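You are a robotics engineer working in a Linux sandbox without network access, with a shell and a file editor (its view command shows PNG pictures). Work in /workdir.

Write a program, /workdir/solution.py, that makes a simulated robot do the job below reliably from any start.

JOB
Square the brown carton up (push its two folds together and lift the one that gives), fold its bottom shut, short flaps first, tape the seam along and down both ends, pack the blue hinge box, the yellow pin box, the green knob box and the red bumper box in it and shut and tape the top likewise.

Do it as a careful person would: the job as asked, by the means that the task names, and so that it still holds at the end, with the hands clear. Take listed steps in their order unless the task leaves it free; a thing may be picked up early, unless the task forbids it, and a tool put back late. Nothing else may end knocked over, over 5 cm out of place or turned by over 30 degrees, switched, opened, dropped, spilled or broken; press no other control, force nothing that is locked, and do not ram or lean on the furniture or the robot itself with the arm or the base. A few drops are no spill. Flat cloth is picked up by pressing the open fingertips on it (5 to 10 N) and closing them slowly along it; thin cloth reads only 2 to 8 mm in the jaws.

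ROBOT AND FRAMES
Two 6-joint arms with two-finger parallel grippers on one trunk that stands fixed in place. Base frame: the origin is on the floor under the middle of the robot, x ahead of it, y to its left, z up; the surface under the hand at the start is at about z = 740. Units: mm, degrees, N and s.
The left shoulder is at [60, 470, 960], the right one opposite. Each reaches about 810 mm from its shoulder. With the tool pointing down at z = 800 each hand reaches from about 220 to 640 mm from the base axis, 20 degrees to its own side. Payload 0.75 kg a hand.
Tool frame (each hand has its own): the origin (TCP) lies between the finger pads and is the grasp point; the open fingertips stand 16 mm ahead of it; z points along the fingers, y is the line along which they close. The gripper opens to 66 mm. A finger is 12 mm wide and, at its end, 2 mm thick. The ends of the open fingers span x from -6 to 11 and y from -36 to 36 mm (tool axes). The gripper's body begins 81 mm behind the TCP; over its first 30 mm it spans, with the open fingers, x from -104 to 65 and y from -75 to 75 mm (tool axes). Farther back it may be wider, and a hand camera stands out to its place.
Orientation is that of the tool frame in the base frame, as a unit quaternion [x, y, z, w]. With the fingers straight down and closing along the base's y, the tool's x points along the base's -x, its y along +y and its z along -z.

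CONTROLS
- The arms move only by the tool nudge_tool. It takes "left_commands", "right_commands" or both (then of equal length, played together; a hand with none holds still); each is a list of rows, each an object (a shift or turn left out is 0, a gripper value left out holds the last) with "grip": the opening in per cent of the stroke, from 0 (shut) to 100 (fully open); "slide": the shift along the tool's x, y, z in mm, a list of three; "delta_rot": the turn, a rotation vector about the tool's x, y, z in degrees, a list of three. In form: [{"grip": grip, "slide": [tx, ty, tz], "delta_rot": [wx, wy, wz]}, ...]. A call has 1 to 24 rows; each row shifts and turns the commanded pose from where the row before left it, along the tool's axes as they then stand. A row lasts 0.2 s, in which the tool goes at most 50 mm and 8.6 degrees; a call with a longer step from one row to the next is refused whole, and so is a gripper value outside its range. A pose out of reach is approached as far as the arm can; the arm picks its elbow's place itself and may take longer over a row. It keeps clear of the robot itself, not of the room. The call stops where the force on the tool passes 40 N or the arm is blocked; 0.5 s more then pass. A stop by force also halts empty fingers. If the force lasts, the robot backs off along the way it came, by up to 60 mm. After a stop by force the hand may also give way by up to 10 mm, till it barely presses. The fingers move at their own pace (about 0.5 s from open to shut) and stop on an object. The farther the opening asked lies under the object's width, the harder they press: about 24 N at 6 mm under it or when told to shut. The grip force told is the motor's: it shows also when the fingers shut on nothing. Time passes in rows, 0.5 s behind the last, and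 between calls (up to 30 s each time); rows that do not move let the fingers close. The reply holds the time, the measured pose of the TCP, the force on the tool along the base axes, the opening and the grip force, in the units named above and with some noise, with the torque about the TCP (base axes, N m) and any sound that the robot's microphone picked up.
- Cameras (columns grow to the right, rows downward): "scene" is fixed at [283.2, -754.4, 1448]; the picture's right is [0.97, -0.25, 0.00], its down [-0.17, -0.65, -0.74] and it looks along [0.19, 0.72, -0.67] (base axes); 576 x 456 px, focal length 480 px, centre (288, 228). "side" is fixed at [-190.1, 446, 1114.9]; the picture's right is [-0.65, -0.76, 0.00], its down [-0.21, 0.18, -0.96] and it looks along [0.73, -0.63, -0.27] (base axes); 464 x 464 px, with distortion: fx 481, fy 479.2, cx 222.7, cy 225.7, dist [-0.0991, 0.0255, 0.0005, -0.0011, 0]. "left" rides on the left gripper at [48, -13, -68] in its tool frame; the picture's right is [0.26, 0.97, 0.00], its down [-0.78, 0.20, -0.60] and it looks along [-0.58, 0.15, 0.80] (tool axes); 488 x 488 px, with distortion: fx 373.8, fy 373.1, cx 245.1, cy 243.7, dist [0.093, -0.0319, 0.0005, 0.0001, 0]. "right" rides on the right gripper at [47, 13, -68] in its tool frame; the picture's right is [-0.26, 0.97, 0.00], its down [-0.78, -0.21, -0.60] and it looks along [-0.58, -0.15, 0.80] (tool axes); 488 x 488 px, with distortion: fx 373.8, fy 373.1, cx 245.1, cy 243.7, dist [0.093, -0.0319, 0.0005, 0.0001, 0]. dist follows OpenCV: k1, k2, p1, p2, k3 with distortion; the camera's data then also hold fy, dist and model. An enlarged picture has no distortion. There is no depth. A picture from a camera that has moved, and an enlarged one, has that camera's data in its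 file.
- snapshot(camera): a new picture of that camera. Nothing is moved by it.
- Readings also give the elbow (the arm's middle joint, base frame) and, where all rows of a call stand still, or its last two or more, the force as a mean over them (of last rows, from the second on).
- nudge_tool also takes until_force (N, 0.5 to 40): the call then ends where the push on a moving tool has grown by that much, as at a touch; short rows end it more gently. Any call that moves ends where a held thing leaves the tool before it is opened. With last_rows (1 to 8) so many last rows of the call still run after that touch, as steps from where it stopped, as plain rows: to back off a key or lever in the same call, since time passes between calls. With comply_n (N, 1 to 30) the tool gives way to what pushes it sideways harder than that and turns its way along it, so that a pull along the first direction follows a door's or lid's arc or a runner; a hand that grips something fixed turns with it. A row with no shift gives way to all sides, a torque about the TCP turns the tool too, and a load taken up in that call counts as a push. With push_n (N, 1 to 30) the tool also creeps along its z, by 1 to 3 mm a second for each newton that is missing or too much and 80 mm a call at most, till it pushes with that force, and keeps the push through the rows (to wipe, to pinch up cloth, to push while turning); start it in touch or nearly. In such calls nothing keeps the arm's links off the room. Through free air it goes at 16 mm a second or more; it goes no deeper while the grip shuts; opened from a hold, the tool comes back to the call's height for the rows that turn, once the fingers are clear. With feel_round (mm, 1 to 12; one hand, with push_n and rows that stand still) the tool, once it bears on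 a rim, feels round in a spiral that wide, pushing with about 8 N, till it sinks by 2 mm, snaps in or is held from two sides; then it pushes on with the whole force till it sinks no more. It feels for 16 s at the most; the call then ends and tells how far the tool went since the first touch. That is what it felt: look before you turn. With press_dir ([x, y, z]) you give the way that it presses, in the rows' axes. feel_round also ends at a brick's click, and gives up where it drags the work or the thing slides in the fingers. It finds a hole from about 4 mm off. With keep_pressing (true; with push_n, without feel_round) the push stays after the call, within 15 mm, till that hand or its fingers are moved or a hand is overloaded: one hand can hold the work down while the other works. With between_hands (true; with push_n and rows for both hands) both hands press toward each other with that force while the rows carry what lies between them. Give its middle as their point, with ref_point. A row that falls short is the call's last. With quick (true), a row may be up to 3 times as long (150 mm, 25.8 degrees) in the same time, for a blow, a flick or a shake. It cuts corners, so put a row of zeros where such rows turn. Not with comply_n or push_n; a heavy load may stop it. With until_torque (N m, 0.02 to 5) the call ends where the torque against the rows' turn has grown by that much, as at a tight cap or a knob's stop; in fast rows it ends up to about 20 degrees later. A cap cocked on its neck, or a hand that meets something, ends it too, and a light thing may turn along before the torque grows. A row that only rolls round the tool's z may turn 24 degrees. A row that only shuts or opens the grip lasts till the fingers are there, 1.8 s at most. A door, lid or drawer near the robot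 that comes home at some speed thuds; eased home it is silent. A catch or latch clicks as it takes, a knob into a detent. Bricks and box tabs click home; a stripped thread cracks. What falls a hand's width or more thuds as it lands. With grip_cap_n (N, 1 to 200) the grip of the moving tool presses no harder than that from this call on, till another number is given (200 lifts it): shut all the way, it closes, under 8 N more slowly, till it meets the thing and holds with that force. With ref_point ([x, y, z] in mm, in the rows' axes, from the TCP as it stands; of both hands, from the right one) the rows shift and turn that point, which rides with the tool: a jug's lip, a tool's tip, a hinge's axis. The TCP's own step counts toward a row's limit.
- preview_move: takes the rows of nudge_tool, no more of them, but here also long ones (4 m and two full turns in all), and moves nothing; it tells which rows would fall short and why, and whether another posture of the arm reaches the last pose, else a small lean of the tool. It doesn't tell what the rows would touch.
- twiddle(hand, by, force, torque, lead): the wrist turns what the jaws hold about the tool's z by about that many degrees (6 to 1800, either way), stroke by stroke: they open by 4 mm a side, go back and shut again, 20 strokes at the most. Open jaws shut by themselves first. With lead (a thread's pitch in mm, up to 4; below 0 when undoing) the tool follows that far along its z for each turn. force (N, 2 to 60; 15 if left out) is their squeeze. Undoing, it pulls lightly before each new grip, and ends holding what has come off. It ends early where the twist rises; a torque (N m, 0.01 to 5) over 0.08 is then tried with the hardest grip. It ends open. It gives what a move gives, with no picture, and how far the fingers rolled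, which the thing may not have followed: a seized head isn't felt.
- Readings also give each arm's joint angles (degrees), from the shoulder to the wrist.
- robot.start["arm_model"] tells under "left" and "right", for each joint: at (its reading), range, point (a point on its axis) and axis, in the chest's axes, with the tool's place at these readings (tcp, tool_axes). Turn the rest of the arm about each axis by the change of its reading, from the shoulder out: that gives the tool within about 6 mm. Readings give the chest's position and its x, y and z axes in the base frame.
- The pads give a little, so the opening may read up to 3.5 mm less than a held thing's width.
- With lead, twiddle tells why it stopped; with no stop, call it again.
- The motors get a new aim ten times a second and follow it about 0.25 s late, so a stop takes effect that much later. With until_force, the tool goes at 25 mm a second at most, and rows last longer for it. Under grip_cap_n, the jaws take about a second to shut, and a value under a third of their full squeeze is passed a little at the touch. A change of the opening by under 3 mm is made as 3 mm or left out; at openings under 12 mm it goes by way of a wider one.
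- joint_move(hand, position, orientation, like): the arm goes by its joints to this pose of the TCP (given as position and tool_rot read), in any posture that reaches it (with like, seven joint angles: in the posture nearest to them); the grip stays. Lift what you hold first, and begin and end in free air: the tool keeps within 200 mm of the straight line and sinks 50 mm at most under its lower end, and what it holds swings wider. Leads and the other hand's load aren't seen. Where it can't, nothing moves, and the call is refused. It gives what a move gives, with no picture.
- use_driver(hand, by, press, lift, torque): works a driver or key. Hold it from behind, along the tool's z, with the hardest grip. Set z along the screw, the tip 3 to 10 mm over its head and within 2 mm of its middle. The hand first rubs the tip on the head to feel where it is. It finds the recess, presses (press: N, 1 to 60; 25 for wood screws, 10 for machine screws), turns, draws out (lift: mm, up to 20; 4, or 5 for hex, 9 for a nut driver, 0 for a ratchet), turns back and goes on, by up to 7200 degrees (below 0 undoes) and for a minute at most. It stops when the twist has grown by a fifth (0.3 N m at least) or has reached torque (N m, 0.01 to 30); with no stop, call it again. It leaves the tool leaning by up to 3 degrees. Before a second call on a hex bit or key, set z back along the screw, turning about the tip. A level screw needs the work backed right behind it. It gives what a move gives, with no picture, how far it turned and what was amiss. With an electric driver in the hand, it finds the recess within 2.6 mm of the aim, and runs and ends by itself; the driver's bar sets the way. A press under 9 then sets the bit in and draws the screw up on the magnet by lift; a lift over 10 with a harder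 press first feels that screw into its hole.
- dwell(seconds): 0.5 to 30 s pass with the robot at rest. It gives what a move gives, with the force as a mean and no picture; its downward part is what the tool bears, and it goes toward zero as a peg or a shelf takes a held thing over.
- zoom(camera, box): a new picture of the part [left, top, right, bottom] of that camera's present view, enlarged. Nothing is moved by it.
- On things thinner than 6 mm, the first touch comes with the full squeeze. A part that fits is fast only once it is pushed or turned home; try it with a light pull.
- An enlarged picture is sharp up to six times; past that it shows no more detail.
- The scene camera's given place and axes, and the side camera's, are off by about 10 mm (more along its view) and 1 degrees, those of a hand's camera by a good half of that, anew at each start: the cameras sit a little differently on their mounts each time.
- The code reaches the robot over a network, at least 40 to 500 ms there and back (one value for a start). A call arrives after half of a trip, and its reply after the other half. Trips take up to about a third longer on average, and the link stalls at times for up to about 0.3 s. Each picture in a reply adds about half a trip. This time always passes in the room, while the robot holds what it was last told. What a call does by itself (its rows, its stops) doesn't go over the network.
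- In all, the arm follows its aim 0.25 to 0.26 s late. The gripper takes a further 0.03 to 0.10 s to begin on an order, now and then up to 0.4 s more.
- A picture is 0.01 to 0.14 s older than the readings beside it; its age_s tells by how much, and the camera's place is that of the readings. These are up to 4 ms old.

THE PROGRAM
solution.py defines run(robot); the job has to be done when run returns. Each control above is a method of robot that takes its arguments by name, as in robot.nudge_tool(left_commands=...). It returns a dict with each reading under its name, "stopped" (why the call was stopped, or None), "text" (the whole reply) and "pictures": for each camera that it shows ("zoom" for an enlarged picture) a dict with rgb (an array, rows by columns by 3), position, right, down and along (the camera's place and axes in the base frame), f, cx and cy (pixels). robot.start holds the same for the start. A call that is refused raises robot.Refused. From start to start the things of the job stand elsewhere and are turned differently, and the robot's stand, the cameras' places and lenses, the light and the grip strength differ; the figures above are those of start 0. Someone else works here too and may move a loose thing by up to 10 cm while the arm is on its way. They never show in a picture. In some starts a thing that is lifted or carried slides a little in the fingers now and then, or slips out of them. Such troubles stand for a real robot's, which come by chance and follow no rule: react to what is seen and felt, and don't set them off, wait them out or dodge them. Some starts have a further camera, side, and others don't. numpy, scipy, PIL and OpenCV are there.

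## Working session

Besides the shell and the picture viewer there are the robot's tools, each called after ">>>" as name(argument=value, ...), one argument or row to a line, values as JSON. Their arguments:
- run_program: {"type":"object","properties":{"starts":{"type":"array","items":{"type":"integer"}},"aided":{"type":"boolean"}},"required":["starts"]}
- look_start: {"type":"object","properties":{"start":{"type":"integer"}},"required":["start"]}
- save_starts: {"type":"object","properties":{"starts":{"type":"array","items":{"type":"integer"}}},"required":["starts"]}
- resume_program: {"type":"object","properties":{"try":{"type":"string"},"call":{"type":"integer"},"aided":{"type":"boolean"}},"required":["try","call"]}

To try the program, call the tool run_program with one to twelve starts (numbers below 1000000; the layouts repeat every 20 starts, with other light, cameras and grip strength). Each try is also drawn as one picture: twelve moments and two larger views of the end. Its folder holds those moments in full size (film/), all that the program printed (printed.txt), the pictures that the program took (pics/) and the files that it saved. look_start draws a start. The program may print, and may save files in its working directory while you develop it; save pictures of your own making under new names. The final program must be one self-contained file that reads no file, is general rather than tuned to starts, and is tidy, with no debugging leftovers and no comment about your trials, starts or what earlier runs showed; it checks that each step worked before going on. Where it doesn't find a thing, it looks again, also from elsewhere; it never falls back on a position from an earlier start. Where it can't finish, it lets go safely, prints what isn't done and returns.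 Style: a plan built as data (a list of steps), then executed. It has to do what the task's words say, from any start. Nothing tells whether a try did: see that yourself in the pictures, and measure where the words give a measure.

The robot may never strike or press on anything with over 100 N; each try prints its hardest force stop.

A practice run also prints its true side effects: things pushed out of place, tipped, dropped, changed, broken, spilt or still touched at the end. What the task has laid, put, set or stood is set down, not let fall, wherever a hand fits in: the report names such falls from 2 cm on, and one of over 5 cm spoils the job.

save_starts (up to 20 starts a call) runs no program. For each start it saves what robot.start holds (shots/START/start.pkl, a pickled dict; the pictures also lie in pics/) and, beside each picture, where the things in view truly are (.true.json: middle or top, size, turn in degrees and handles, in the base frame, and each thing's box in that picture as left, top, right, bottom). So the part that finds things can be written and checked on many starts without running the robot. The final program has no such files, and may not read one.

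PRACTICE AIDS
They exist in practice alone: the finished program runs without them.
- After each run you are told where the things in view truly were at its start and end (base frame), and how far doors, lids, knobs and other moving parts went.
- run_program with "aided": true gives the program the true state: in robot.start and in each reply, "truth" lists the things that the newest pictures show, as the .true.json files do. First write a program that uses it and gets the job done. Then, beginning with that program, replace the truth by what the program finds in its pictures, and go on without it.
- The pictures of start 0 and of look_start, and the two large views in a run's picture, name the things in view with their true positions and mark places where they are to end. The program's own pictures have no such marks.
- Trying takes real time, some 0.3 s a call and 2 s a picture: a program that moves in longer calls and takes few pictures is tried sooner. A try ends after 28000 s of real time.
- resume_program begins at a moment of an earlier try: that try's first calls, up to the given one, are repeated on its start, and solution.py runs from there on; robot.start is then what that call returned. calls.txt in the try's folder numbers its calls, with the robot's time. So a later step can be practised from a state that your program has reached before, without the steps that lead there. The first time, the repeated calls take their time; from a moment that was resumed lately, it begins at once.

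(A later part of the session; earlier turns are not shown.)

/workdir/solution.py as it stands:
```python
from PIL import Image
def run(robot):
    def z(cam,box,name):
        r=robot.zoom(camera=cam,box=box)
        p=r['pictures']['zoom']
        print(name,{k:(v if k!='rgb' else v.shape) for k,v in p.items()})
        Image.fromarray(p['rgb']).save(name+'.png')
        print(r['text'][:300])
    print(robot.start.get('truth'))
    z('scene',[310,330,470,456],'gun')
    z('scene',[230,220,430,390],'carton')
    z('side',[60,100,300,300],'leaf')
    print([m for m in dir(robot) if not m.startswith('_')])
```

>>> run_program(
  starts=[6],
  aided=true,
)

```text
start 6: the program ran to its end; ended at 1 s after 3 calls; force stops 0; side effects: none; picture: runs/003_start6/film.png
truly, at the start (base frame, mm): brown carton middle [458.0, -142.0, 742.0], turned -89.0 degrees; blue hinge box middle [367.0, 197.0, 769.0], turned -74.0 degrees; brown carton inside top [414.0, -143.0, 828.0], turned -89.0 degrees; yellow pin box middle [398.0, 87.0, 764.0], turned -74.0 degrees; green knob box middle [454.0, 222.0, 769.0], turned -74.0 degrees; red bumper box middle [485.0, 111.0, 761.0], turned -74.0 degrees; brown carton left bottom flap middle [367.0, -109.0, 749.0], turned to 0.0 degrees (shut 90.0, open 0.0); brown carton front bottom flap middle [364.0, -144.0, 742.0], turned to 0.0 degrees (shut 90.0, open 0.0); spares board middle [425.0, 156.0, 744.0], turned -74.0 degrees; brown carton left wall middle [457.0, -107.0, 749.0], turned to 2.0 degrees (shut 90.0, open 0.0); brown carton back bottom flap middle [368.0, -314.0, 752.0], turned to 0.0 degrees (shut 90.0, open 0.0); brown carton right bottom flap middle [373.0, -349.0, 745.0], turned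 to -0.0 degrees (shut 90.0, open 0.0); brown carton left top flap middle [547.0, -105.0, 749.0], turned to 0.0 degrees (shut 90.0, open 0.0); brown carton back wall middle [462.0, -312.0, 752.0], turned to 178.0 degrees (shut 90.0, open 0.0); brown carton front top flap middle [552.0, -140.0, 742.0], turned to 0.0 degrees (shut 90.0, open 0.0)
truly, at the end (base frame, mm): brown carton middle [458.0, -142.0, 742.0], turned -89.0 degrees; blue hinge box middle [367.0, 197.0, 769.0], turned -74.0 degrees; brown carton inside top [414.0, -143.0, 828.0], turned -89.0 degrees; yellow pin box middle [398.0, 87.0, 764.0], turned -74.0 degrees; green knob box middle [454.0, 222.0, 769.0], turned -74.0 degrees; red bumper box middle [485.0, 111.0, 761.0], turned -74.0 degrees; brown carton left bottom flap middle [367.0, -109.0, 749.0], turned to 0.0 degrees (shut 90.0, open 0.0); brown carton front bottom flap middle [364.0, -144.0, 742.0], turned to 0.0 degrees (shut 90.0, open 0.0); brown carton left wall middle [457.0, -107.0, 749.0], turned to 2.0 degrees (shut 90.0, open 0.0); spares board middle [425.0, 156.0, 744.0], turned -74.0 degrees; brown carton back bottom flap middle [368.0, -314.0, 752.0], turned to 0.0 degrees (shut 90.0, open 0.0); brown carton right bottom flap middle [373.0, -349.0, 745.0], turned to -0.0 degrees (shut 90.0, open 0.0); brown carton left top flap middle [547.0, -105.0, 749.0], turned to 0.0 degrees (shut 90.0, open 0.0); brown carton back wall middle [462.0, -312.0, 752.0], turned to 178.0 degrees (shut 90.0, open 0.0); brown carton front top flap middle [552.0, -140.0, 742.0], turned to 0.0 degrees (shut 90.0, open 0.0)
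truly, parts that move: brown carton left bottom flap turns from 90 (shut) to 0 (open) degrees: 0 at the start, 0 to 0 on the way, 0 at the end; brown carton front bottom flap turns from 90 (shut) to 0 (open) degrees: 0 at the start, 0 to 0 on the way, 0 at the end; brown carton left wall turns from 90 (shut) to 0 (open) degrees: 2 at the start, 2 to 2 on the way, 2 at the end; brown carton back bottom flap turns from 90 (shut) to 0 (open) degrees: 0 at the start, 0 to 0 on the way, 0 at the end; brown carton right bottom flap turns from 90 (shut) to 0 (open) degrees: -0 at the start, -0 to -0 on the way, -0 at the end; brown carton left top flap turns from 90 (shut) to 0 (open) degrees: 0 at the start, 0 to 0 on the way, 0 at the end; brown carton back wall turns from 90 (shut) to 0 (open) degrees: 178 at the start, 178 to 178 on the way, 178 at the end; brown carton front top flap turns from 90 (shut) to 0 (open) degrees: 0 at the start, 0 to 0 on the way, 0 at the end
 'turns', 'axis': [-0.02, 1.0, 0.0], 'pivot': [408.0, -143.0, 742.0], 'now': 0.0, 'shut_open': [90.0, 0.0]}, {'name': 'spares board', 'centre': [425.0, 156.0, 744.0], 'size': [230.0, 170.0, 9.0], 'yaw': -74.0, 'tilt': 0, 'foot_top_z': [740.0, 749.0]}, {'name': 'brown carton left wall', 'centre': [457.0, -107.0, 749.0], 'moves': 'turns', 'axis': [-1.0, -0.02, 0.0], 'pivot': [459.0, -192.0, 750.0], 'now': 2.0, 'shut_open': [90.0, 0.0]}, {'name': 'brown carton back bottom flap', 'centre': [368.0, -314.0, 752.0], 'handles': [[335.0, -354.0, 752.0]], 'moves': 'turns', 'axis': [0.02, -1.0, 0.0], 'pivot': [412.0, -313.0, 752.0], 'now': 0.0, 'shut_open': [90.0, 0.0]}, {'name': 'brown carton right bottom flap', 'centre': [373.0, -349.0, 745.0], 'handles': [[338.0, -323.0, 744.0]], 'moves': 'turns', 'axis': [-0.02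, 1.0, -0.03], 'pivot': [416.0, -348.0, 745.0], 'now': -0.0, 'shut_open': [90.0, 0.0]}, {'name': 'brown carton left top flap', 'centre': [547.0, -105.0, 749.0], 'handles': [[582.0, -104.0, 749.0]], 'moves': 'turns', 'axis': [-0.02, 1.0, -0.03], 'pivot': [504.0, -106.0, 749.0], 'now': 0.0, 'shut_open': [90.0, 0.0]}, {'name': 'brown carton back wall', 'centre': [462.0, -312.0, 752.0], 'moves': 'turns', 'axis': [-1.0, -0.02, 0.0], 'pivot': [465.0, -432.0, 750.0], 'now': 178.0, 'shut_open': [90.0, 0.0]}, {'name': 'brown carton front top flap', 'centre': [552.0, -140.0, 742.0], 'handles': [[587.0, -139.0, 742.0]], 'moves': 'turns', 'axis': [0.02, -1.0, 0.0], 'pivot': [509.0, -141.0, 742.0], 'now': 0.0, 'shut_open': [90.0, 0.0]}]
gun {'position': array([   23.7, -1174.4,  2077.6]), 'right': array([ 0.9469, -0.3216,  0.    ]), 'down': array([-0.2316, -0.682 , -0.6937]), 'along': array([ 0.2231,  0.6568, -0.7203]), 'f': 2255.1, 'cx': -79.2, 'cy': -364.8, 'age_s': 0.099, 'rgb': (456, 576, 3)}
3.60 times; it has an f, cx and cy of its own
carton {'position': array([   23.7, -1174.4,  2077.6]), 'right': array([ 0.9469, -0.3216,  0.    ]), 'down': array([-0.2316, -0.682 , -0.6937]), 'along': array([ 0.2231,  0.6568, -0.7203]), 'f': 1680.3, 'cx': 175.3, 'cy': 21.5, 'age_s': 0.041, 'rgb': (456, 576, 3)}
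2.68 times; it has an f, cx and cy of its own
leaf {'position': array([ 232.2, -904.2, 1203.4]), 'right': array([ 0.9703, -0.242 ,  0.    ]), 'down': array([-0.0977, -0.3918, -0.9149]), 'along': array([ 0.2214,  0.8877, -0.4038]), 'f': 888.9, 'cx': 315.2, 'cy': 282.3, 'age_s': 0.042, 'rgb': (464, 464, 3)}
1.90 times; it has an f, cx and cy of its own
['Refused', 'start']
```

```bash
cd /workdir; ls -R runs/003_start6 | head -40; cat runs/003_start6/calls.txt
```

```text
runs/003_start6:
calls.txt
carton.png
film
film.png
gun.png
leaf.png
pics
printed.txt
solution.py

runs/003_start6/film:
00_0s.png
01_0s.png
02_0s.png
03_0s.png
04_0s.png
05_0s.png
06_1s.png
07_1s.png
08_1s.png
09_1s.png
10_1s.png
11_1s.png

runs/003_start6/pics:
000_left.json
000_left.png
000_right.json
000_right.png
000_scene.json
000_scene.png
000_side.json
000_side.png
001_zoom.json
001_zoom.png
002_zoom.json
002_zoom.png
003_zoom.json
003_zoom.png
1 0.1 s zoom
2 0.4 s zoom
3 0.8 s zoom
```

View /workdir/runs/003_start6/gun.png

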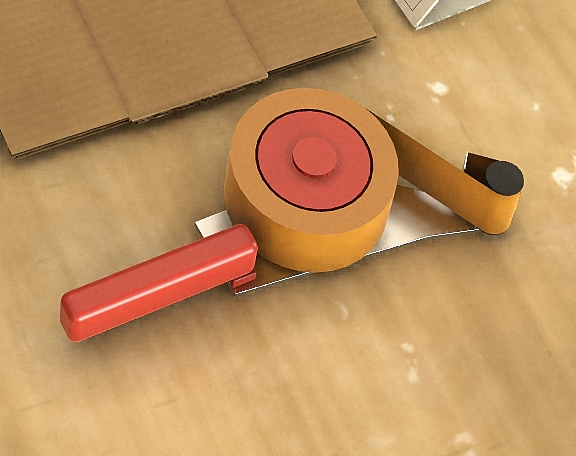

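View /workdir/runs/003_start6/film.png

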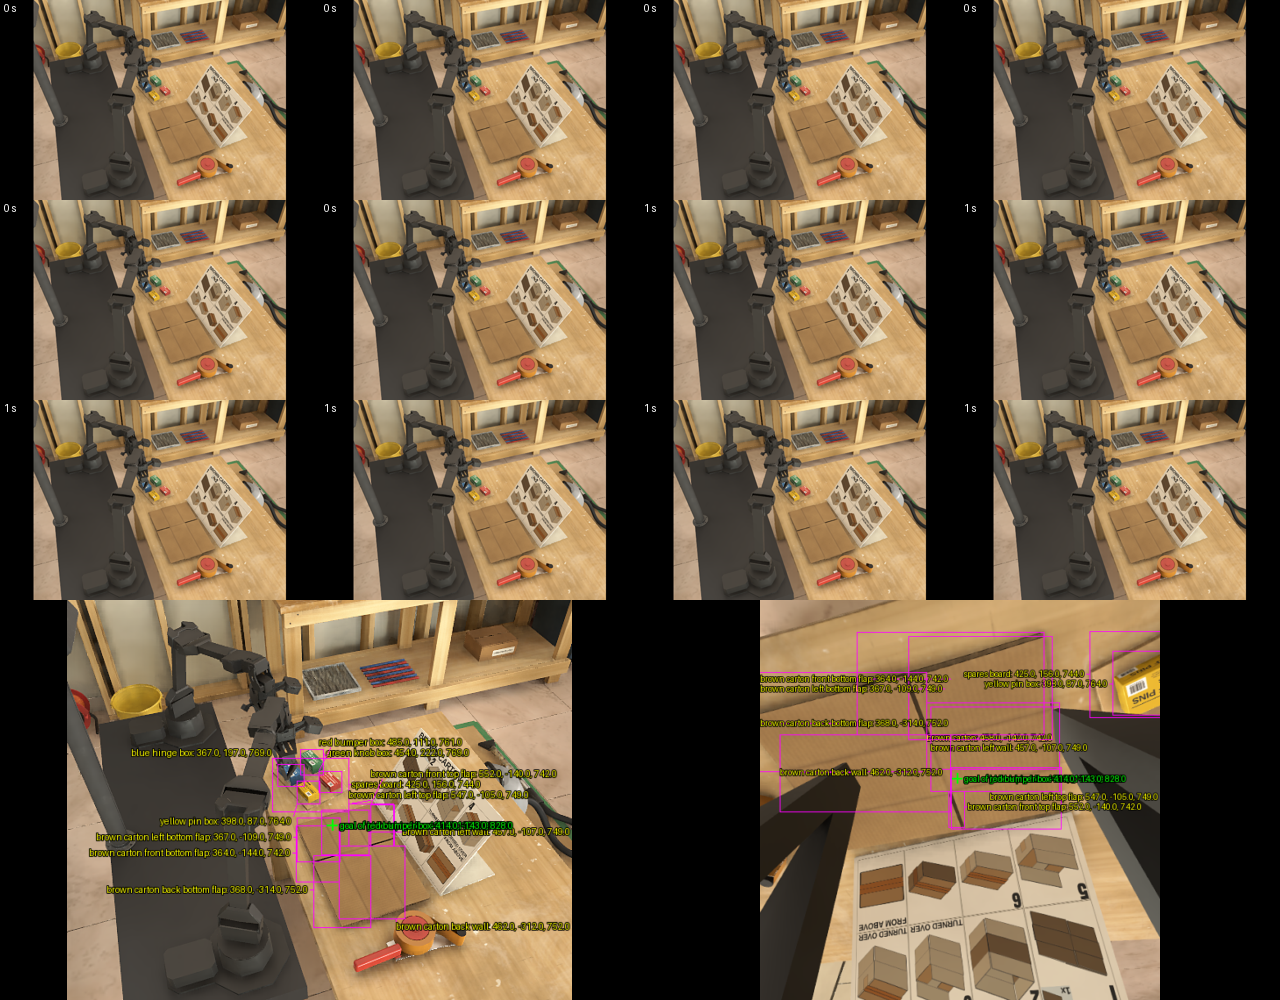

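View /workdir/runs/003_start6/carton.png

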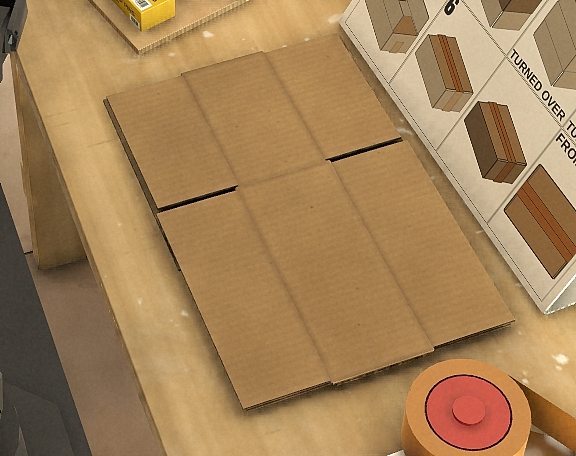

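```bash
cd /workdir; mkdir -p dev; cat > dev/base0.py <<'E'
import numpy as np, json
from PIL import Image
from scipy.spatial.transform import Rotation as Rot
np.set_printoptions(precision=1,suppress=True,linewidth=200)
def unit(v):
    v=np.array(v,float); return v/np.linalg.norm(v)
def frame(z,y):
    z=unit(z); y=np.array(y,float); y=unit(y-z*(y@z)); return np.c_[np.cross(y,z),y,z]
class Bot:
    def __init__(s,robot):
        s.r=robot; s.last=robot.start
        s.cmd={h:s.pose(h) for h in('left','right')}
    def pose(s,h):
        return np.array(s.last[h+'_position'],float),Rot.from_quat(s.last[h+'_tool_rot']).as_matrix()
    def rows(s,a,b,v=40,w=8):
        rv=Rot.from_matrix(a[1].T@b[1]).as_rotvec()
        n=max(1,int(np.ceil(max(np.linalg.norm(b[0]-a[0])/v,np.degrees(np.linalg.norm(rv))/w))))
        out=[]
        for i in range(n):
            R=a[1]@Rot.from_rotvec(rv*i/n).as_matrix()
            out.append({'slide':list(R.T@(b[0]-a[0])/n),'delta_rot':list(np.degrees(rv)/n)})
        return out
    def go(s,h,p,R=None,v=40,w=8,grip=None,meas=False,**kw):
        a=s.pose(h) if meas else s.cmd[h]
        b=(np.array(p,float),a[1] if R is None else R)
        rows=s.rows(a,b,v,w)
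        if grip is not None: rows[0]['grip']=grip
        for i in range(0,len(rows),24):
            s.last=s.r.nudge_tool(**{h+'_commands':rows[i:i+24]},**kw)
            if s.last['stopped']: break
        s.cmd[h]=b
        q,Q=s.pose(h)
        print(h,'to',b[0],'err',q-b[0],'rot',np.degrees(Rot.from_matrix(Q@b[1].T).as_rotvec()),'F',s.last[h+'_wrist_force'],'w',s.last[h+'_gripper_width'],s.last['stopped'],list(s.last.get('pictures',{})))
        return s.last
    def snap(s,cam,name,box=None):
        r=s.r.snapshot(camera=cam) if box is None else s.r.zoom(camera=cam,box=box)
        p=r['pictures'][cam if box is None else 'zoom']
        Image.fromarray(p['rgb']).save(name+'.png')
        json.dump({k:(v.tolist() if hasattr(v,'tolist') else v) for k,v in p.items() if k!='rgb'},open(name+'.json','w'))
        return p
E
cat dev/base0.py > solution.py; cat >> solution.py <<'E'
def run(robot):
    b=Bot(robot)
    D=frame([0,0,-1],[0,1,0])
    b.go('left',[300,300,1050],D)
    print(b.last['text'])
    b.go('right',[400,-200,1050],frame([1,0,-1],[0,1,0]))
    print(b.last['text'])
    b.go('right',[480,-200,1000],frame([1,0,-0.1],[0,1,0]))
    b.snap('right','leaf')
    b.snap('right','leafz',[90,60,400,370])
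    b.go('right',[400,-200,1050],frame([1,0,-1],[0,1,0]))
    b.go('right',[400,-550,1000],frame([-0.5,0,-1],[0,1,0]))
    b.snap('right','gun1')
    b.go('right',[550,-560,900],frame([-0.5,0,-1],[0,1,0]))
    b.snap('right','gun2')
    b.go('right',[550,-560,900],frame([-0.5,0,-1],[0,1,0]))
    b.go('right',[550,-560,900],frame([-0.5,0,-1],[0,1,0]))
    b.go('right',[550,-560,900],frame([-0.5,0,-1],[0,1,0]),meas=True)
    b.go('right',[550,-560,900],frame([-0.5,0,-1],[0,1,0]),meas=True)
    print(b.last['text'])
E
```

```text
(no output)
```

>>> run_program(
  starts=[17],
)

```text
start 17: the program ran to its end; ended at 17 s after 14 calls; force stops 0; side effects: none; picture: runs/004_start17/film.png
truly, at the start (base frame, mm): brown carton middle [440.0, -150.0, 742.0], turned -90.0 degrees; blue hinge box middle [395.0, 180.0, 769.0], turned -90.0 degrees; brown carton inside top [395.0, -150.0, 828.0], turned -90.0 degrees; yellow pin box middle [395.0, 65.0, 764.0], turned -90.0 degrees; green knob box middle [485.0, 180.0, 769.0], turned -90.0 degrees; red bumper box middle [485.0, 65.0, 761.0], turned -90.0 degrees; spares board middle [440.0, 125.0, 744.0], turned -90.0 degrees; brown carton left bottom flap middle [350.0, -115.0, 749.0], turned to 0.0 degrees (shut 90.0, open 0.0); brown carton front bottom flap middle [346.0, -150.0, 742.0], turned to 0.0 degrees (shut 90.0, open 0.0); brown carton left wall middle [440.0, -115.0, 749.0], turned to 2.0 degrees (shut 90.0, open 0.0); brown carton back bottom flap middle [346.0, -320.0, 752.0], turned to 0.0 degrees (shut 90.0, open 0.0); brown carton back wall middle [440.0, -320.0, 752.0], turned to 178.0 degrees (shut 90.0, open 0.0); brown carton right bottom flap middle [350.0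, -355.0, 745.0], turned to -0.0 degrees (shut 90.0, open 0.0); brown carton left top flap middle [530.0, -115.0, 749.0], turned to 0.0 degrees (shut 90.0, open 0.0); brown carton front top flap middle [534.0, -150.0, 742.0], turned to 0.0 degrees (shut 90.0, open 0.0); brown carton right wall middle [440.0, -355.0, 745.0], turned to 2.0 degrees (shut 90.0, open 0.0)
truly, at the end (base frame, mm): brown carton middle [440.0, -150.0, 742.0], turned -90.0 degrees; blue hinge box middle [395.0, 180.0, 769.0], turned -90.0 degrees; brown carton inside top [395.0, -150.0, 828.0], turned -90.0 degrees; yellow pin box middle [395.0, 65.0, 764.0], turned -90.0 degrees; green knob box middle [485.0, 180.0, 769.0], turned -90.0 degrees; red bumper box middle [485.0, 65.0, 761.0], turned -90.0 degrees; red tape gun middle [470.0, -550.0, 769.0], turned 10.0 degrees; brown carton right top flap middle [530.0, -355.0, 745.0], turned to -0.0 degrees (shut 90.0, open 0.0); brown carton right wall middle [440.0, -355.0, 745.0], turned to 2.0 degrees (shut 90.0, open 0.0); brown carton back top flap middle [534.0, -320.0, 752.0], turned to 0.0 degrees (shut 90.0, open 0.0); brown carton back wall middle [440.0, -320.0, 752.0], turned to 178.0 degrees (shut 90.0, open 0.0); brown carton right bottom flap middle [350.0, -355.0, 745.0], turned to -0.0 degrees (shut 90.0, open 0.0); brown carton back bottom flap middle [346.0, -320.0, 752.0], turned to 0.0 degrees (shut 90.0, open 0.0); carton leaflet middle [720.0, -230.0, 873.0], turned -90.0 degrees; spares board middle [440.0, 125.0, 744.0], turned -90.0 degrees; brown carton front top flap middle [534.0, -150.0, 742.0], turned to 0.0 degrees (shut 90.0, open 0.0)
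truly, parts that move: brown carton left bottom flap turns from 90 (shut) to 0 (open) degrees: 0 at the start, 0 to 0 on the way, 0 at the end; brown carton front bottom flap turns from 90 (shut) to 0 (open) degrees: 0 at the start, 0 to 0 on the way, 0 at the end; brown carton left wall turns from 90 (shut) to 0 (open) degrees: 2 at the start, 2 to 2 on the way, 2 at the end; brown carton back bottom flap turns from 90 (shut) to 0 (open) degrees: 0 at the start, 0 to 0 on the way, 0 at the end; brown carton back wall turns from 90 (shut) to 0 (open) degrees: 178 at the start, 178 to 178 on the way, 178 at the end; brown carton right bottom flap turns from 90 (shut) to 0 (open) degrees: -0 at the start, -0 to -0 on the way, -0 at the end; brown carton left top flap turns from 90 (shut) to 0 (open) degrees: 0 at the start, 0 to 0 on the way, 0 at the end; brown carton front top flap turns from 90 (shut) to 0 (open) degrees: 0 at the start, 0 to 0 on the way, 0 at the end
.0, 1.0]]
right to [ 400. -200. 1050.] err [-0.5  0.1 -2.7] rot [-0.2  1.  -0.6] F [5.7, 6.8, 1.2] w 66.0 None []
clock: 3.6
left_position: [300.1, 298.6, 1049.3]
left_tool_rot: [-0.001, 1.0, -0.002, -0.002]
left_wrist_force: [3.8, -3.9, 2.7]
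left_moment: [0.1, 0.04, 0.13]
left_gripper_width: 66.0
left_grasp_force: 0.0
left_joint angles: [35.3, -12.0, 0.0, 105.3, 0.3, 86.8, 35.4]
left_elbow: [57.0, 471.8, 1266.2]
right_position: [399.5, -199.9, 1047.3]
right_tool_rot: [0.004, 0.927, -0.004, 0.375]
right_wrist_force: [5.7, 6.8, 1.2]
right_moment: [-0.1, 0.08, -0.03]
right_gripper_width: 66.0
right_grasp_force: 0.3
right_joint angles: [53.7, -2.5, 0.0, 106.3, -43.2, 55.7, 72.6]
right_elbow: [87.0, -432.9, 1262.0]
right joints allow a turn about the tool's z of: [100.0, -240.0]
chest position: [0.1, -0.1, 960.1]
chest axes: [[1.0, 0.0, 0.0], [0.0, 1.0, 0.0], [0.0, 0.0, 1.0]]
right to [ 480. -200. 1000.] err [-0.3  2.2  2.2] rot [0.8 0.5 0.1] F [-0.8, 0.7, 3.1] w 66.0 None []
right to [ 400. -200. 1050.] err [ 1.6 -3.  -8.4] rot [-0.6  0.3 -0.4] F [0.3, 0.5, -4.8] w 66.0 None []
right to [ 400. -550. 1000.] err [-2.6  0.4 -1.3] rot [ 1.2  0.  -0.4] F [-7.2, 2.5, -2.3] w 66.0 None []
right to [ 550. -560.  900.] err [-3.1 -2.2 -5.2] rot [ 1.1  0.6 -0.4] F [-17.1, 2.2, -0.5] w 66.0 None []
right to [ 550. -560.  900.] err [-2.  -2.4 -5.1] rot [ 1.2  0.4 -0.5] F [-17.0, 1.7, -1.0] w 66.0 None []
right to [ 550. -560.  900.] err [-1.9 -2.4 -5.1] rot [ 1.2  0.4 -0.5] F [-16.4, 2.6, -1.4] w 66.0 None []
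right to [ 550. -560.  900.] err [-0.1  2.1 -1.6] rot [0.2 0.3 0.3] F [-16.8, 1.3, -1.4] w 66.0 None []
right to [ 550. -560.  900.] err [1.  2.2 1.1] rot [ 0.1 -0.2  0.3] F [-9.9, 1.6, -1.4] w 66.0 None []
clock: 16.9
left_position: [299.9, 299.6, 1049.3]
left_tool_rot: [-0.001, 1.0, -0.002, -0.002]
left_wrist_force: [1.7, -2.8, 0.2]
left_moment: [0.02, -0.04, 0.09]
left_gripper_width: 66.0
left_grasp_force: 0.0
left_joint angles: [35.2, -12.2, 0.0, 105.4, 0.3, 86.8, 35.3]
left_elbow: [56.0, 473.0, 1265.9]
right_position: [551.0, -557.8, 901.1]
right_tool_rot: [-0.003, 0.974, 0.0, -0.228]
right_wrist_force: [-9.9, 1.6, -1.4]
right_moment: [0.0, -0.03, 0.02]
right_gripper_width: 66.0
right_grasp_force: 0.1
right_joint angles: [-8.6, 58.5, 0.0, 28.8, -4.5, 118.8, -10.2]
right_elbow: [343.9, -512.9, 1065.8]
right joints allow a turn about the tool's z of: [180.0, -160.0]
chest position: [0.1, -0.1, 960.1]
chest axes: [[1.0, 0.0, 0.0], [0.0, 1.0, 0.0], [0.0, 0.0, 1.0]]
```

```bash
cd /workdir; cat > dev/mont.py <<'E'
import sys
from PIL import Image, ImageDraw
# usage: mont.py out cols scale files...
out,cols,sc=sys.argv[1],int(sys.argv[2]),float(sys.argv[3])
ims=[Image.open(f).convert('RGB') for f in sys.argv[4:]]
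ims=[i.resize((int(i.width*sc),int(i.height*sc)),Image.LANCZOS) for i in ims]
w=max(i.width for i in ims);h=max(i.height for i in ims)
M=Image.new('RGB',(w*cols,h*((len(ims)+cols-1)//cols)))
for k,(i,f) in enumerate(zip(ims,sys.argv[4:])):
    ImageDraw.Draw(i).text((3,3),f.split('/')[-1][:-4],fill=(255,255,0))
    M.paste(i,((k%cols)*w,(k//cols)*h))
M.save(out)
E
python3 dev/mont.py tmp/a.png 2 1.5 runs/004_start17/{leaf,leafz,gun1,gun2}.png
```

```text
(no output)
```

View /workdir/tmp/a.png

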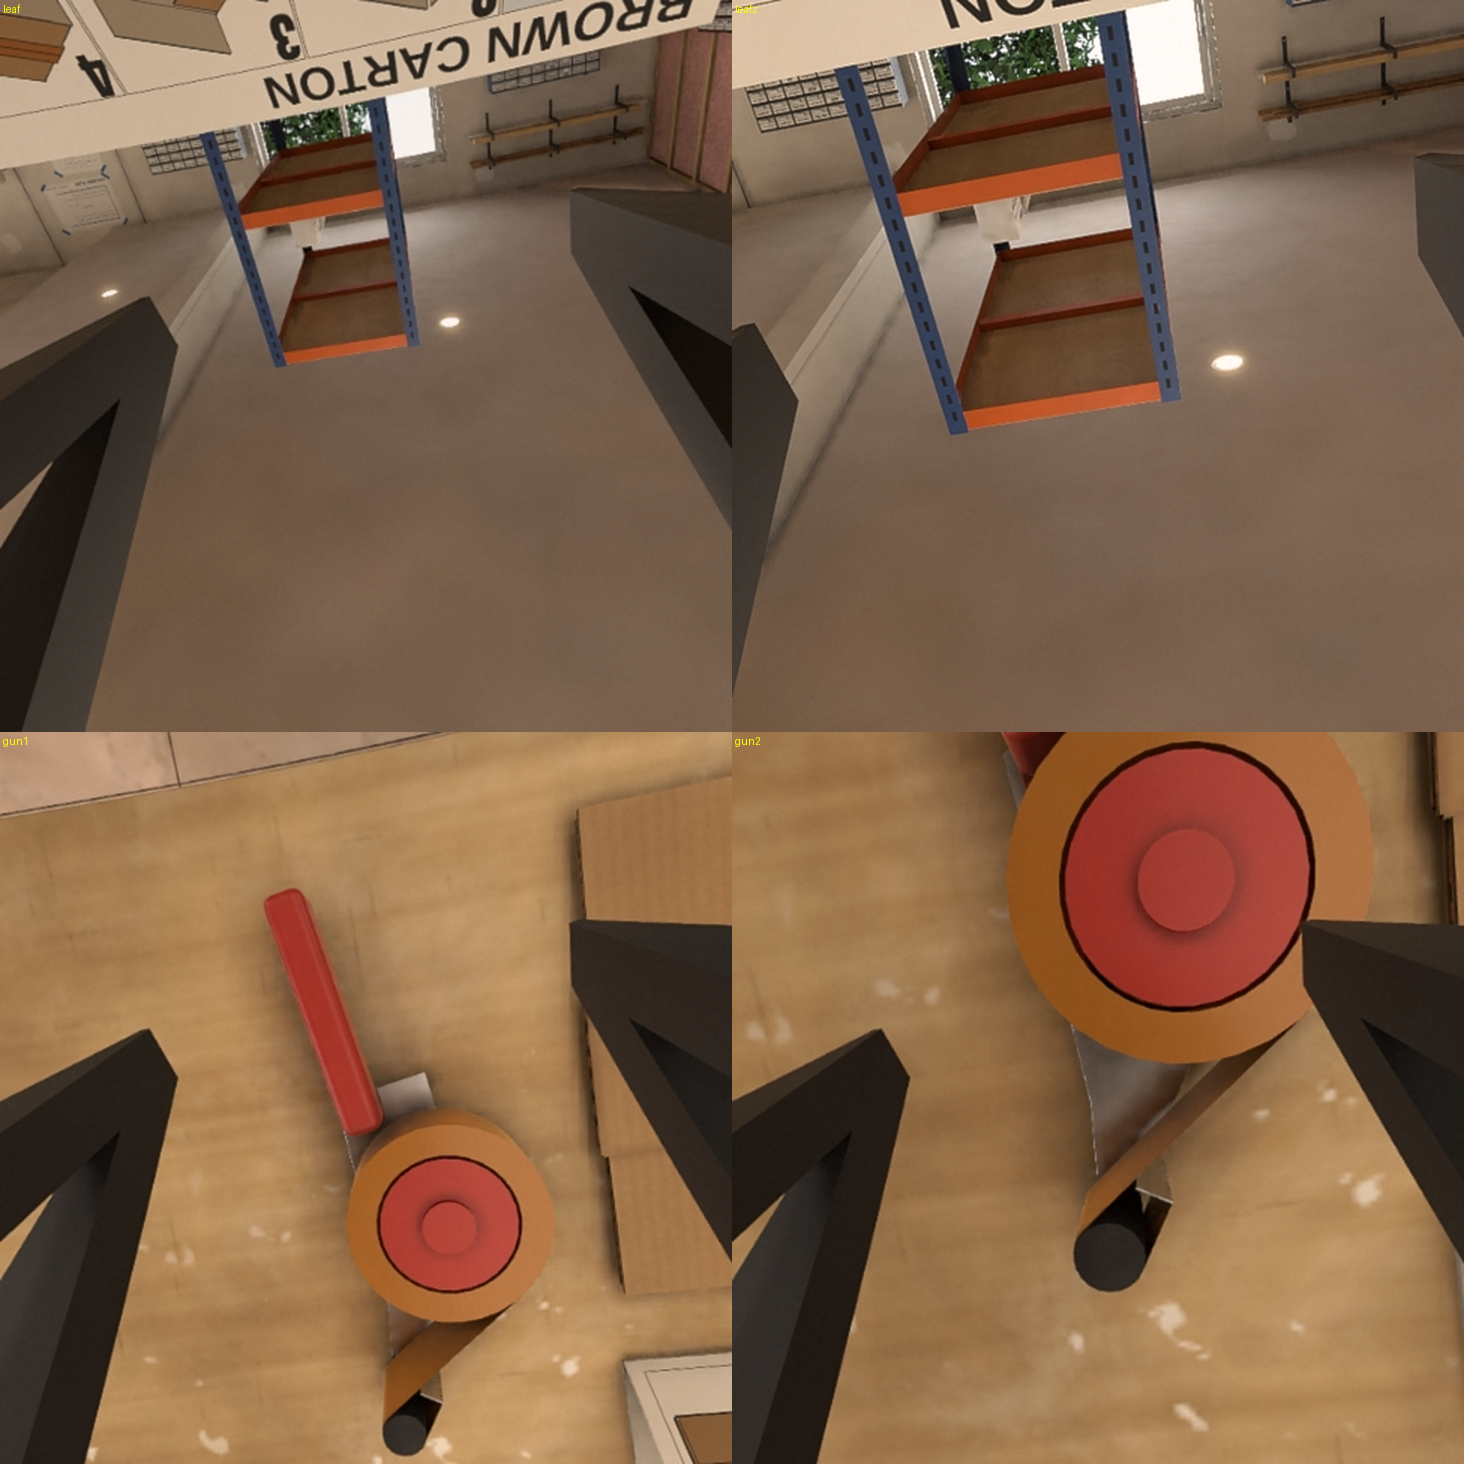

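```bash
cd /workdir; cat dev/base0.py > solution.py; cat >> solution.py <<'E'
def look(b,h,campos,target,yhint):
    # place the camera at campos looking at target
    sgn=1 if h=='right' else -1
    cp=np.array([47,13*sgn,-68.]); al=unit([-0.58,-0.15*sgn,0.80])
    d=unit(np.array(target,float)-campos)
    A=frame(al,[0,1,0]); B=frame(d,yhint); R=B@A.T
    b.go(h,np.array(campos)-R@cp,R)
def run(robot):
    b=Bot(robot)
    D=frame([0,0,-1],[0,1,0])
    b.go('left',[300,300,1050],D)
    look(b,'right',np.array([330,-230,1100.]),[720,-230,873],[0,1,0])
    b.go('right',b.cmd['right'][0],grip=100)
    b.snap('right','leaf')
    b.snap('right','leafz1',[60,120,260,320])
    b.snap('right','leafz2',[230,120,430,320])
    b.go('right',[400,-550,1050],frame([-0.5,0,-1],[0,1,0]))
    look(b,'right',np.array([560,-545,1000.]),[570,-545,769],[0,1,0])
    b.snap('right','gun1')
    b.snap('right','gun1z',[180,180,310,310])
    look(b,'right',np.array([540,-400,900.]),[570,-545,769],[1,0,0])
    b.snap('right','gun2')
    b.snap('right','gun2z',[150,150,340,340])
    b.go('right',[400,-550,1000],D)
    look(b,'right',np.array([500,-720,900.]),[540,-545,769],[-1,0,0])
    b.snap('right','gun3')
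    b.snap('right','gun3z',[100,100,390,390])
    print([t for t in b.r.snapshot(camera='right')['truth'] if 'gun' in t['name'] or 'tape' in t['name']])
E
```

```text
(no output)
```

>>> run_program(
  starts=[17],
  aided=true,
)

```text
start 17: the program ran to its end; ended at 22 s after 18 calls; force stops 0; side effects: none; picture: runs/005_start17/film.png
truly, at the start (base frame, mm): brown carton middle [440.0, -150.0, 742.0], turned -90.0 degrees; blue hinge box middle [395.0, 180.0, 769.0], turned -90.0 degrees; brown carton inside top [395.0, -150.0, 828.0], turned -90.0 degrees; yellow pin box middle [395.0, 65.0, 764.0], turned -90.0 degrees; green knob box middle [485.0, 180.0, 769.0], turned -90.0 degrees; red bumper box middle [485.0, 65.0, 761.0], turned -90.0 degrees; spares board middle [440.0, 125.0, 744.0], turned -90.0 degrees; brown carton left bottom flap middle [350.0, -115.0, 749.0], turned to 0.0 degrees (shut 90.0, open 0.0); brown carton front bottom flap middle [346.0, -150.0, 742.0], turned to 0.0 degrees (shut 90.0, open 0.0); brown carton left wall middle [440.0, -115.0, 749.0], turned to 2.0 degrees (shut 90.0, open 0.0); brown carton back bottom flap middle [346.0, -320.0, 752.0], turned to 0.0 degrees (shut 90.0, open 0.0); brown carton back wall middle [440.0, -320.0, 752.0], turned to 178.0 degrees (shut 90.0, open 0.0); brown carton right bottom flap middle [350.0, -355.0, 745.0], turned to -0.0 degrees (shut 90.0, open 0.0); brown carton left top flap middle [530.0, -115.0, 749.0], turned to 0.0 degrees (shut 90.0, open 0.0); brown carton front top flap middle [534.0, -150.0, 742.0], turned to 0.0 degrees (shut 90.0, open 0.0); brown carton right wall middle [440.0, -355.0, 745.0], turned to 2.0 degrees (shut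 90.0, open 0.0)
truly, at the end (base frame, mm): brown carton middle [440.0, -150.0, 742.0], turned -90.0 degrees; blue hinge box middle [395.0, 180.0, 769.0], turned -90.0 degrees; brown carton inside top [395.0, -150.0, 828.0], turned -90.0 degrees; yellow pin box middle [395.0, 65.0, 764.0], turned -90.0 degrees; green knob box middle [485.0, 180.0, 769.0], turned -90.0 degrees; red bumper box middle [485.0, 65.0, 761.0], turned -90.0 degrees; red tape gun middle [470.0, -550.0, 769.0], turned 10.0 degrees; brown carton right wall middle [440.0, -355.0, 745.0], turned to 2.0 degrees (shut 90.0, open 0.0); brown carton right top flap middle [530.0, -355.0, 745.0], turned to -0.0 degrees (shut 90.0, open 0.0); brown carton right bottom flap middle [350.0, -355.0, 745.0], turned to -0.0 degrees (shut 90.0, open 0.0); brown carton back wall middle [440.0, -320.0, 752.0], turned to 178.0 degrees (shut 90.0, open 0.0); brown carton back top flap middle [534.0, -320.0, 752.0], turned to 0.0 degrees (shut 90.0, open 0.0); brown carton back bottom flap middle [346.0, -320.0, 752.0], turned to 0.0 degrees (shut 90.0, open 0.0); spares board middle [440.0, 125.0, 744.0], turned -90.0 degrees
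truly, parts that move: brown carton left bottom flap turns from 90 (shut) to 0 (open) degrees: 0 at the start, 0 to 0 on the way, 0 at the end; brown carton front bottom flap turns from 90 (shut) to 0 (open) degrees: 0 at the start, 0 to 0 on the way, 0 at the end; brown carton left wall turns from 90 (shut) to 0 (open) degrees: 2 at the start, 2 to 2 on the way, 2 at the end; brown carton back bottom flap turns from 90 (shut) to 0 (open) degrees: 0 at the start, 0 to 0 on the way, 0 at the end; brown carton back wall turns from 90 (shut) to 0 (open) degrees: 178 at the start, 178 to 178 on the way, 178 at the end; brown carton right bottom flap turns from 90 (shut) to 0 (open) degrees: -0 at the start, -0 to -0 on the way, -0 at the end; brown carton left top flap turns from 90 (shut) to 0 (open) degrees: 0 at the start, 0 to 0 on the way, 0 at the end; brown carton front top flap turns from 90 (shut) to 0 (open) degrees: 0 at the start, 0 to 0 on the way, 0 at the end
left to [ 300.  300. 1050.] err [ 1.3 -1.9  0.3] rot [-0.2  0.1  0.3] F [4.3, -4.5, 2.4] w 66.0 None []
right to [ 401.4 -230.4 1056.3] err [-0.5  1.  -1.1] rot [-0.1  0.9 -0.2] F [6.5, 6.2, 2.2] w 66.0 None []
right to [ 401.4 -230.4 1056.3] err [-0.1  1.2 -1. ] rot [0.  0.7 0.1] F [5.2, 5.6, 2.5] w 66.0 None []
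right to [ 400. -550. 1050.] err [ 0.5  4.7 -3.8] rot [ 1.3  0.  -0.2] F [-8.6, 2.9, -3.8] w 66.0 None []
right to [ 561.8 -545.4  916.3] err [-44.5  -2.6  31.7] rot [-1.5 -1.5 -0.8] F [-12.7, 2.6, -1.6] w 66.0 None []
right to [ 552.2 -460.2  843.1] err [-44.5  -0.2  24.9] rot [-1.6 -0.8 -0.2] F [7.8, 0.5, -1.3] w 66.0 None []
right to [ 400. -550. 1000.] err [-52.    6.4  20.5] rot [-1.1 -1.3 -0.6] F [0.7, 0.6, -4.3] w 66.0 None []
right to [ 515.5 -655.3  849.2] err [-46.8   3.1  33.4] rot [-1.  -1.8 -0.6] F [-6.5, 5.7, -0.4] w 66.0 None []
[{'name': 'red tape gun', 'centre': [470.0, -550.0, 769.0], 'size': [307.0, 125.0, 58.0], 'yaw': 10.0, 'tilt': 0, 'foot_top_z': [740.0, 798.0], 'handles': [[381.0, -583.0, 769.0]]}]
```

```bash
cd /workdir; python3 - <<'E'
from PIL import Image
for n in ['leaf','leafz1','leafz2']:
    Image.open(f'runs/005_start17/{n}.png').rotate(180).save(f'tmp/{n}.png')
E
python3 dev/mont.py tmp/a.png 3 1.3 tmp/{leaf,leafz2,leafz1}.png; python3 dev/mont.py tmp/b.png 3 1.1 runs/005_start17/gun{1,2,3,1z,2z,3z}.png
```

```text
(no output)
```

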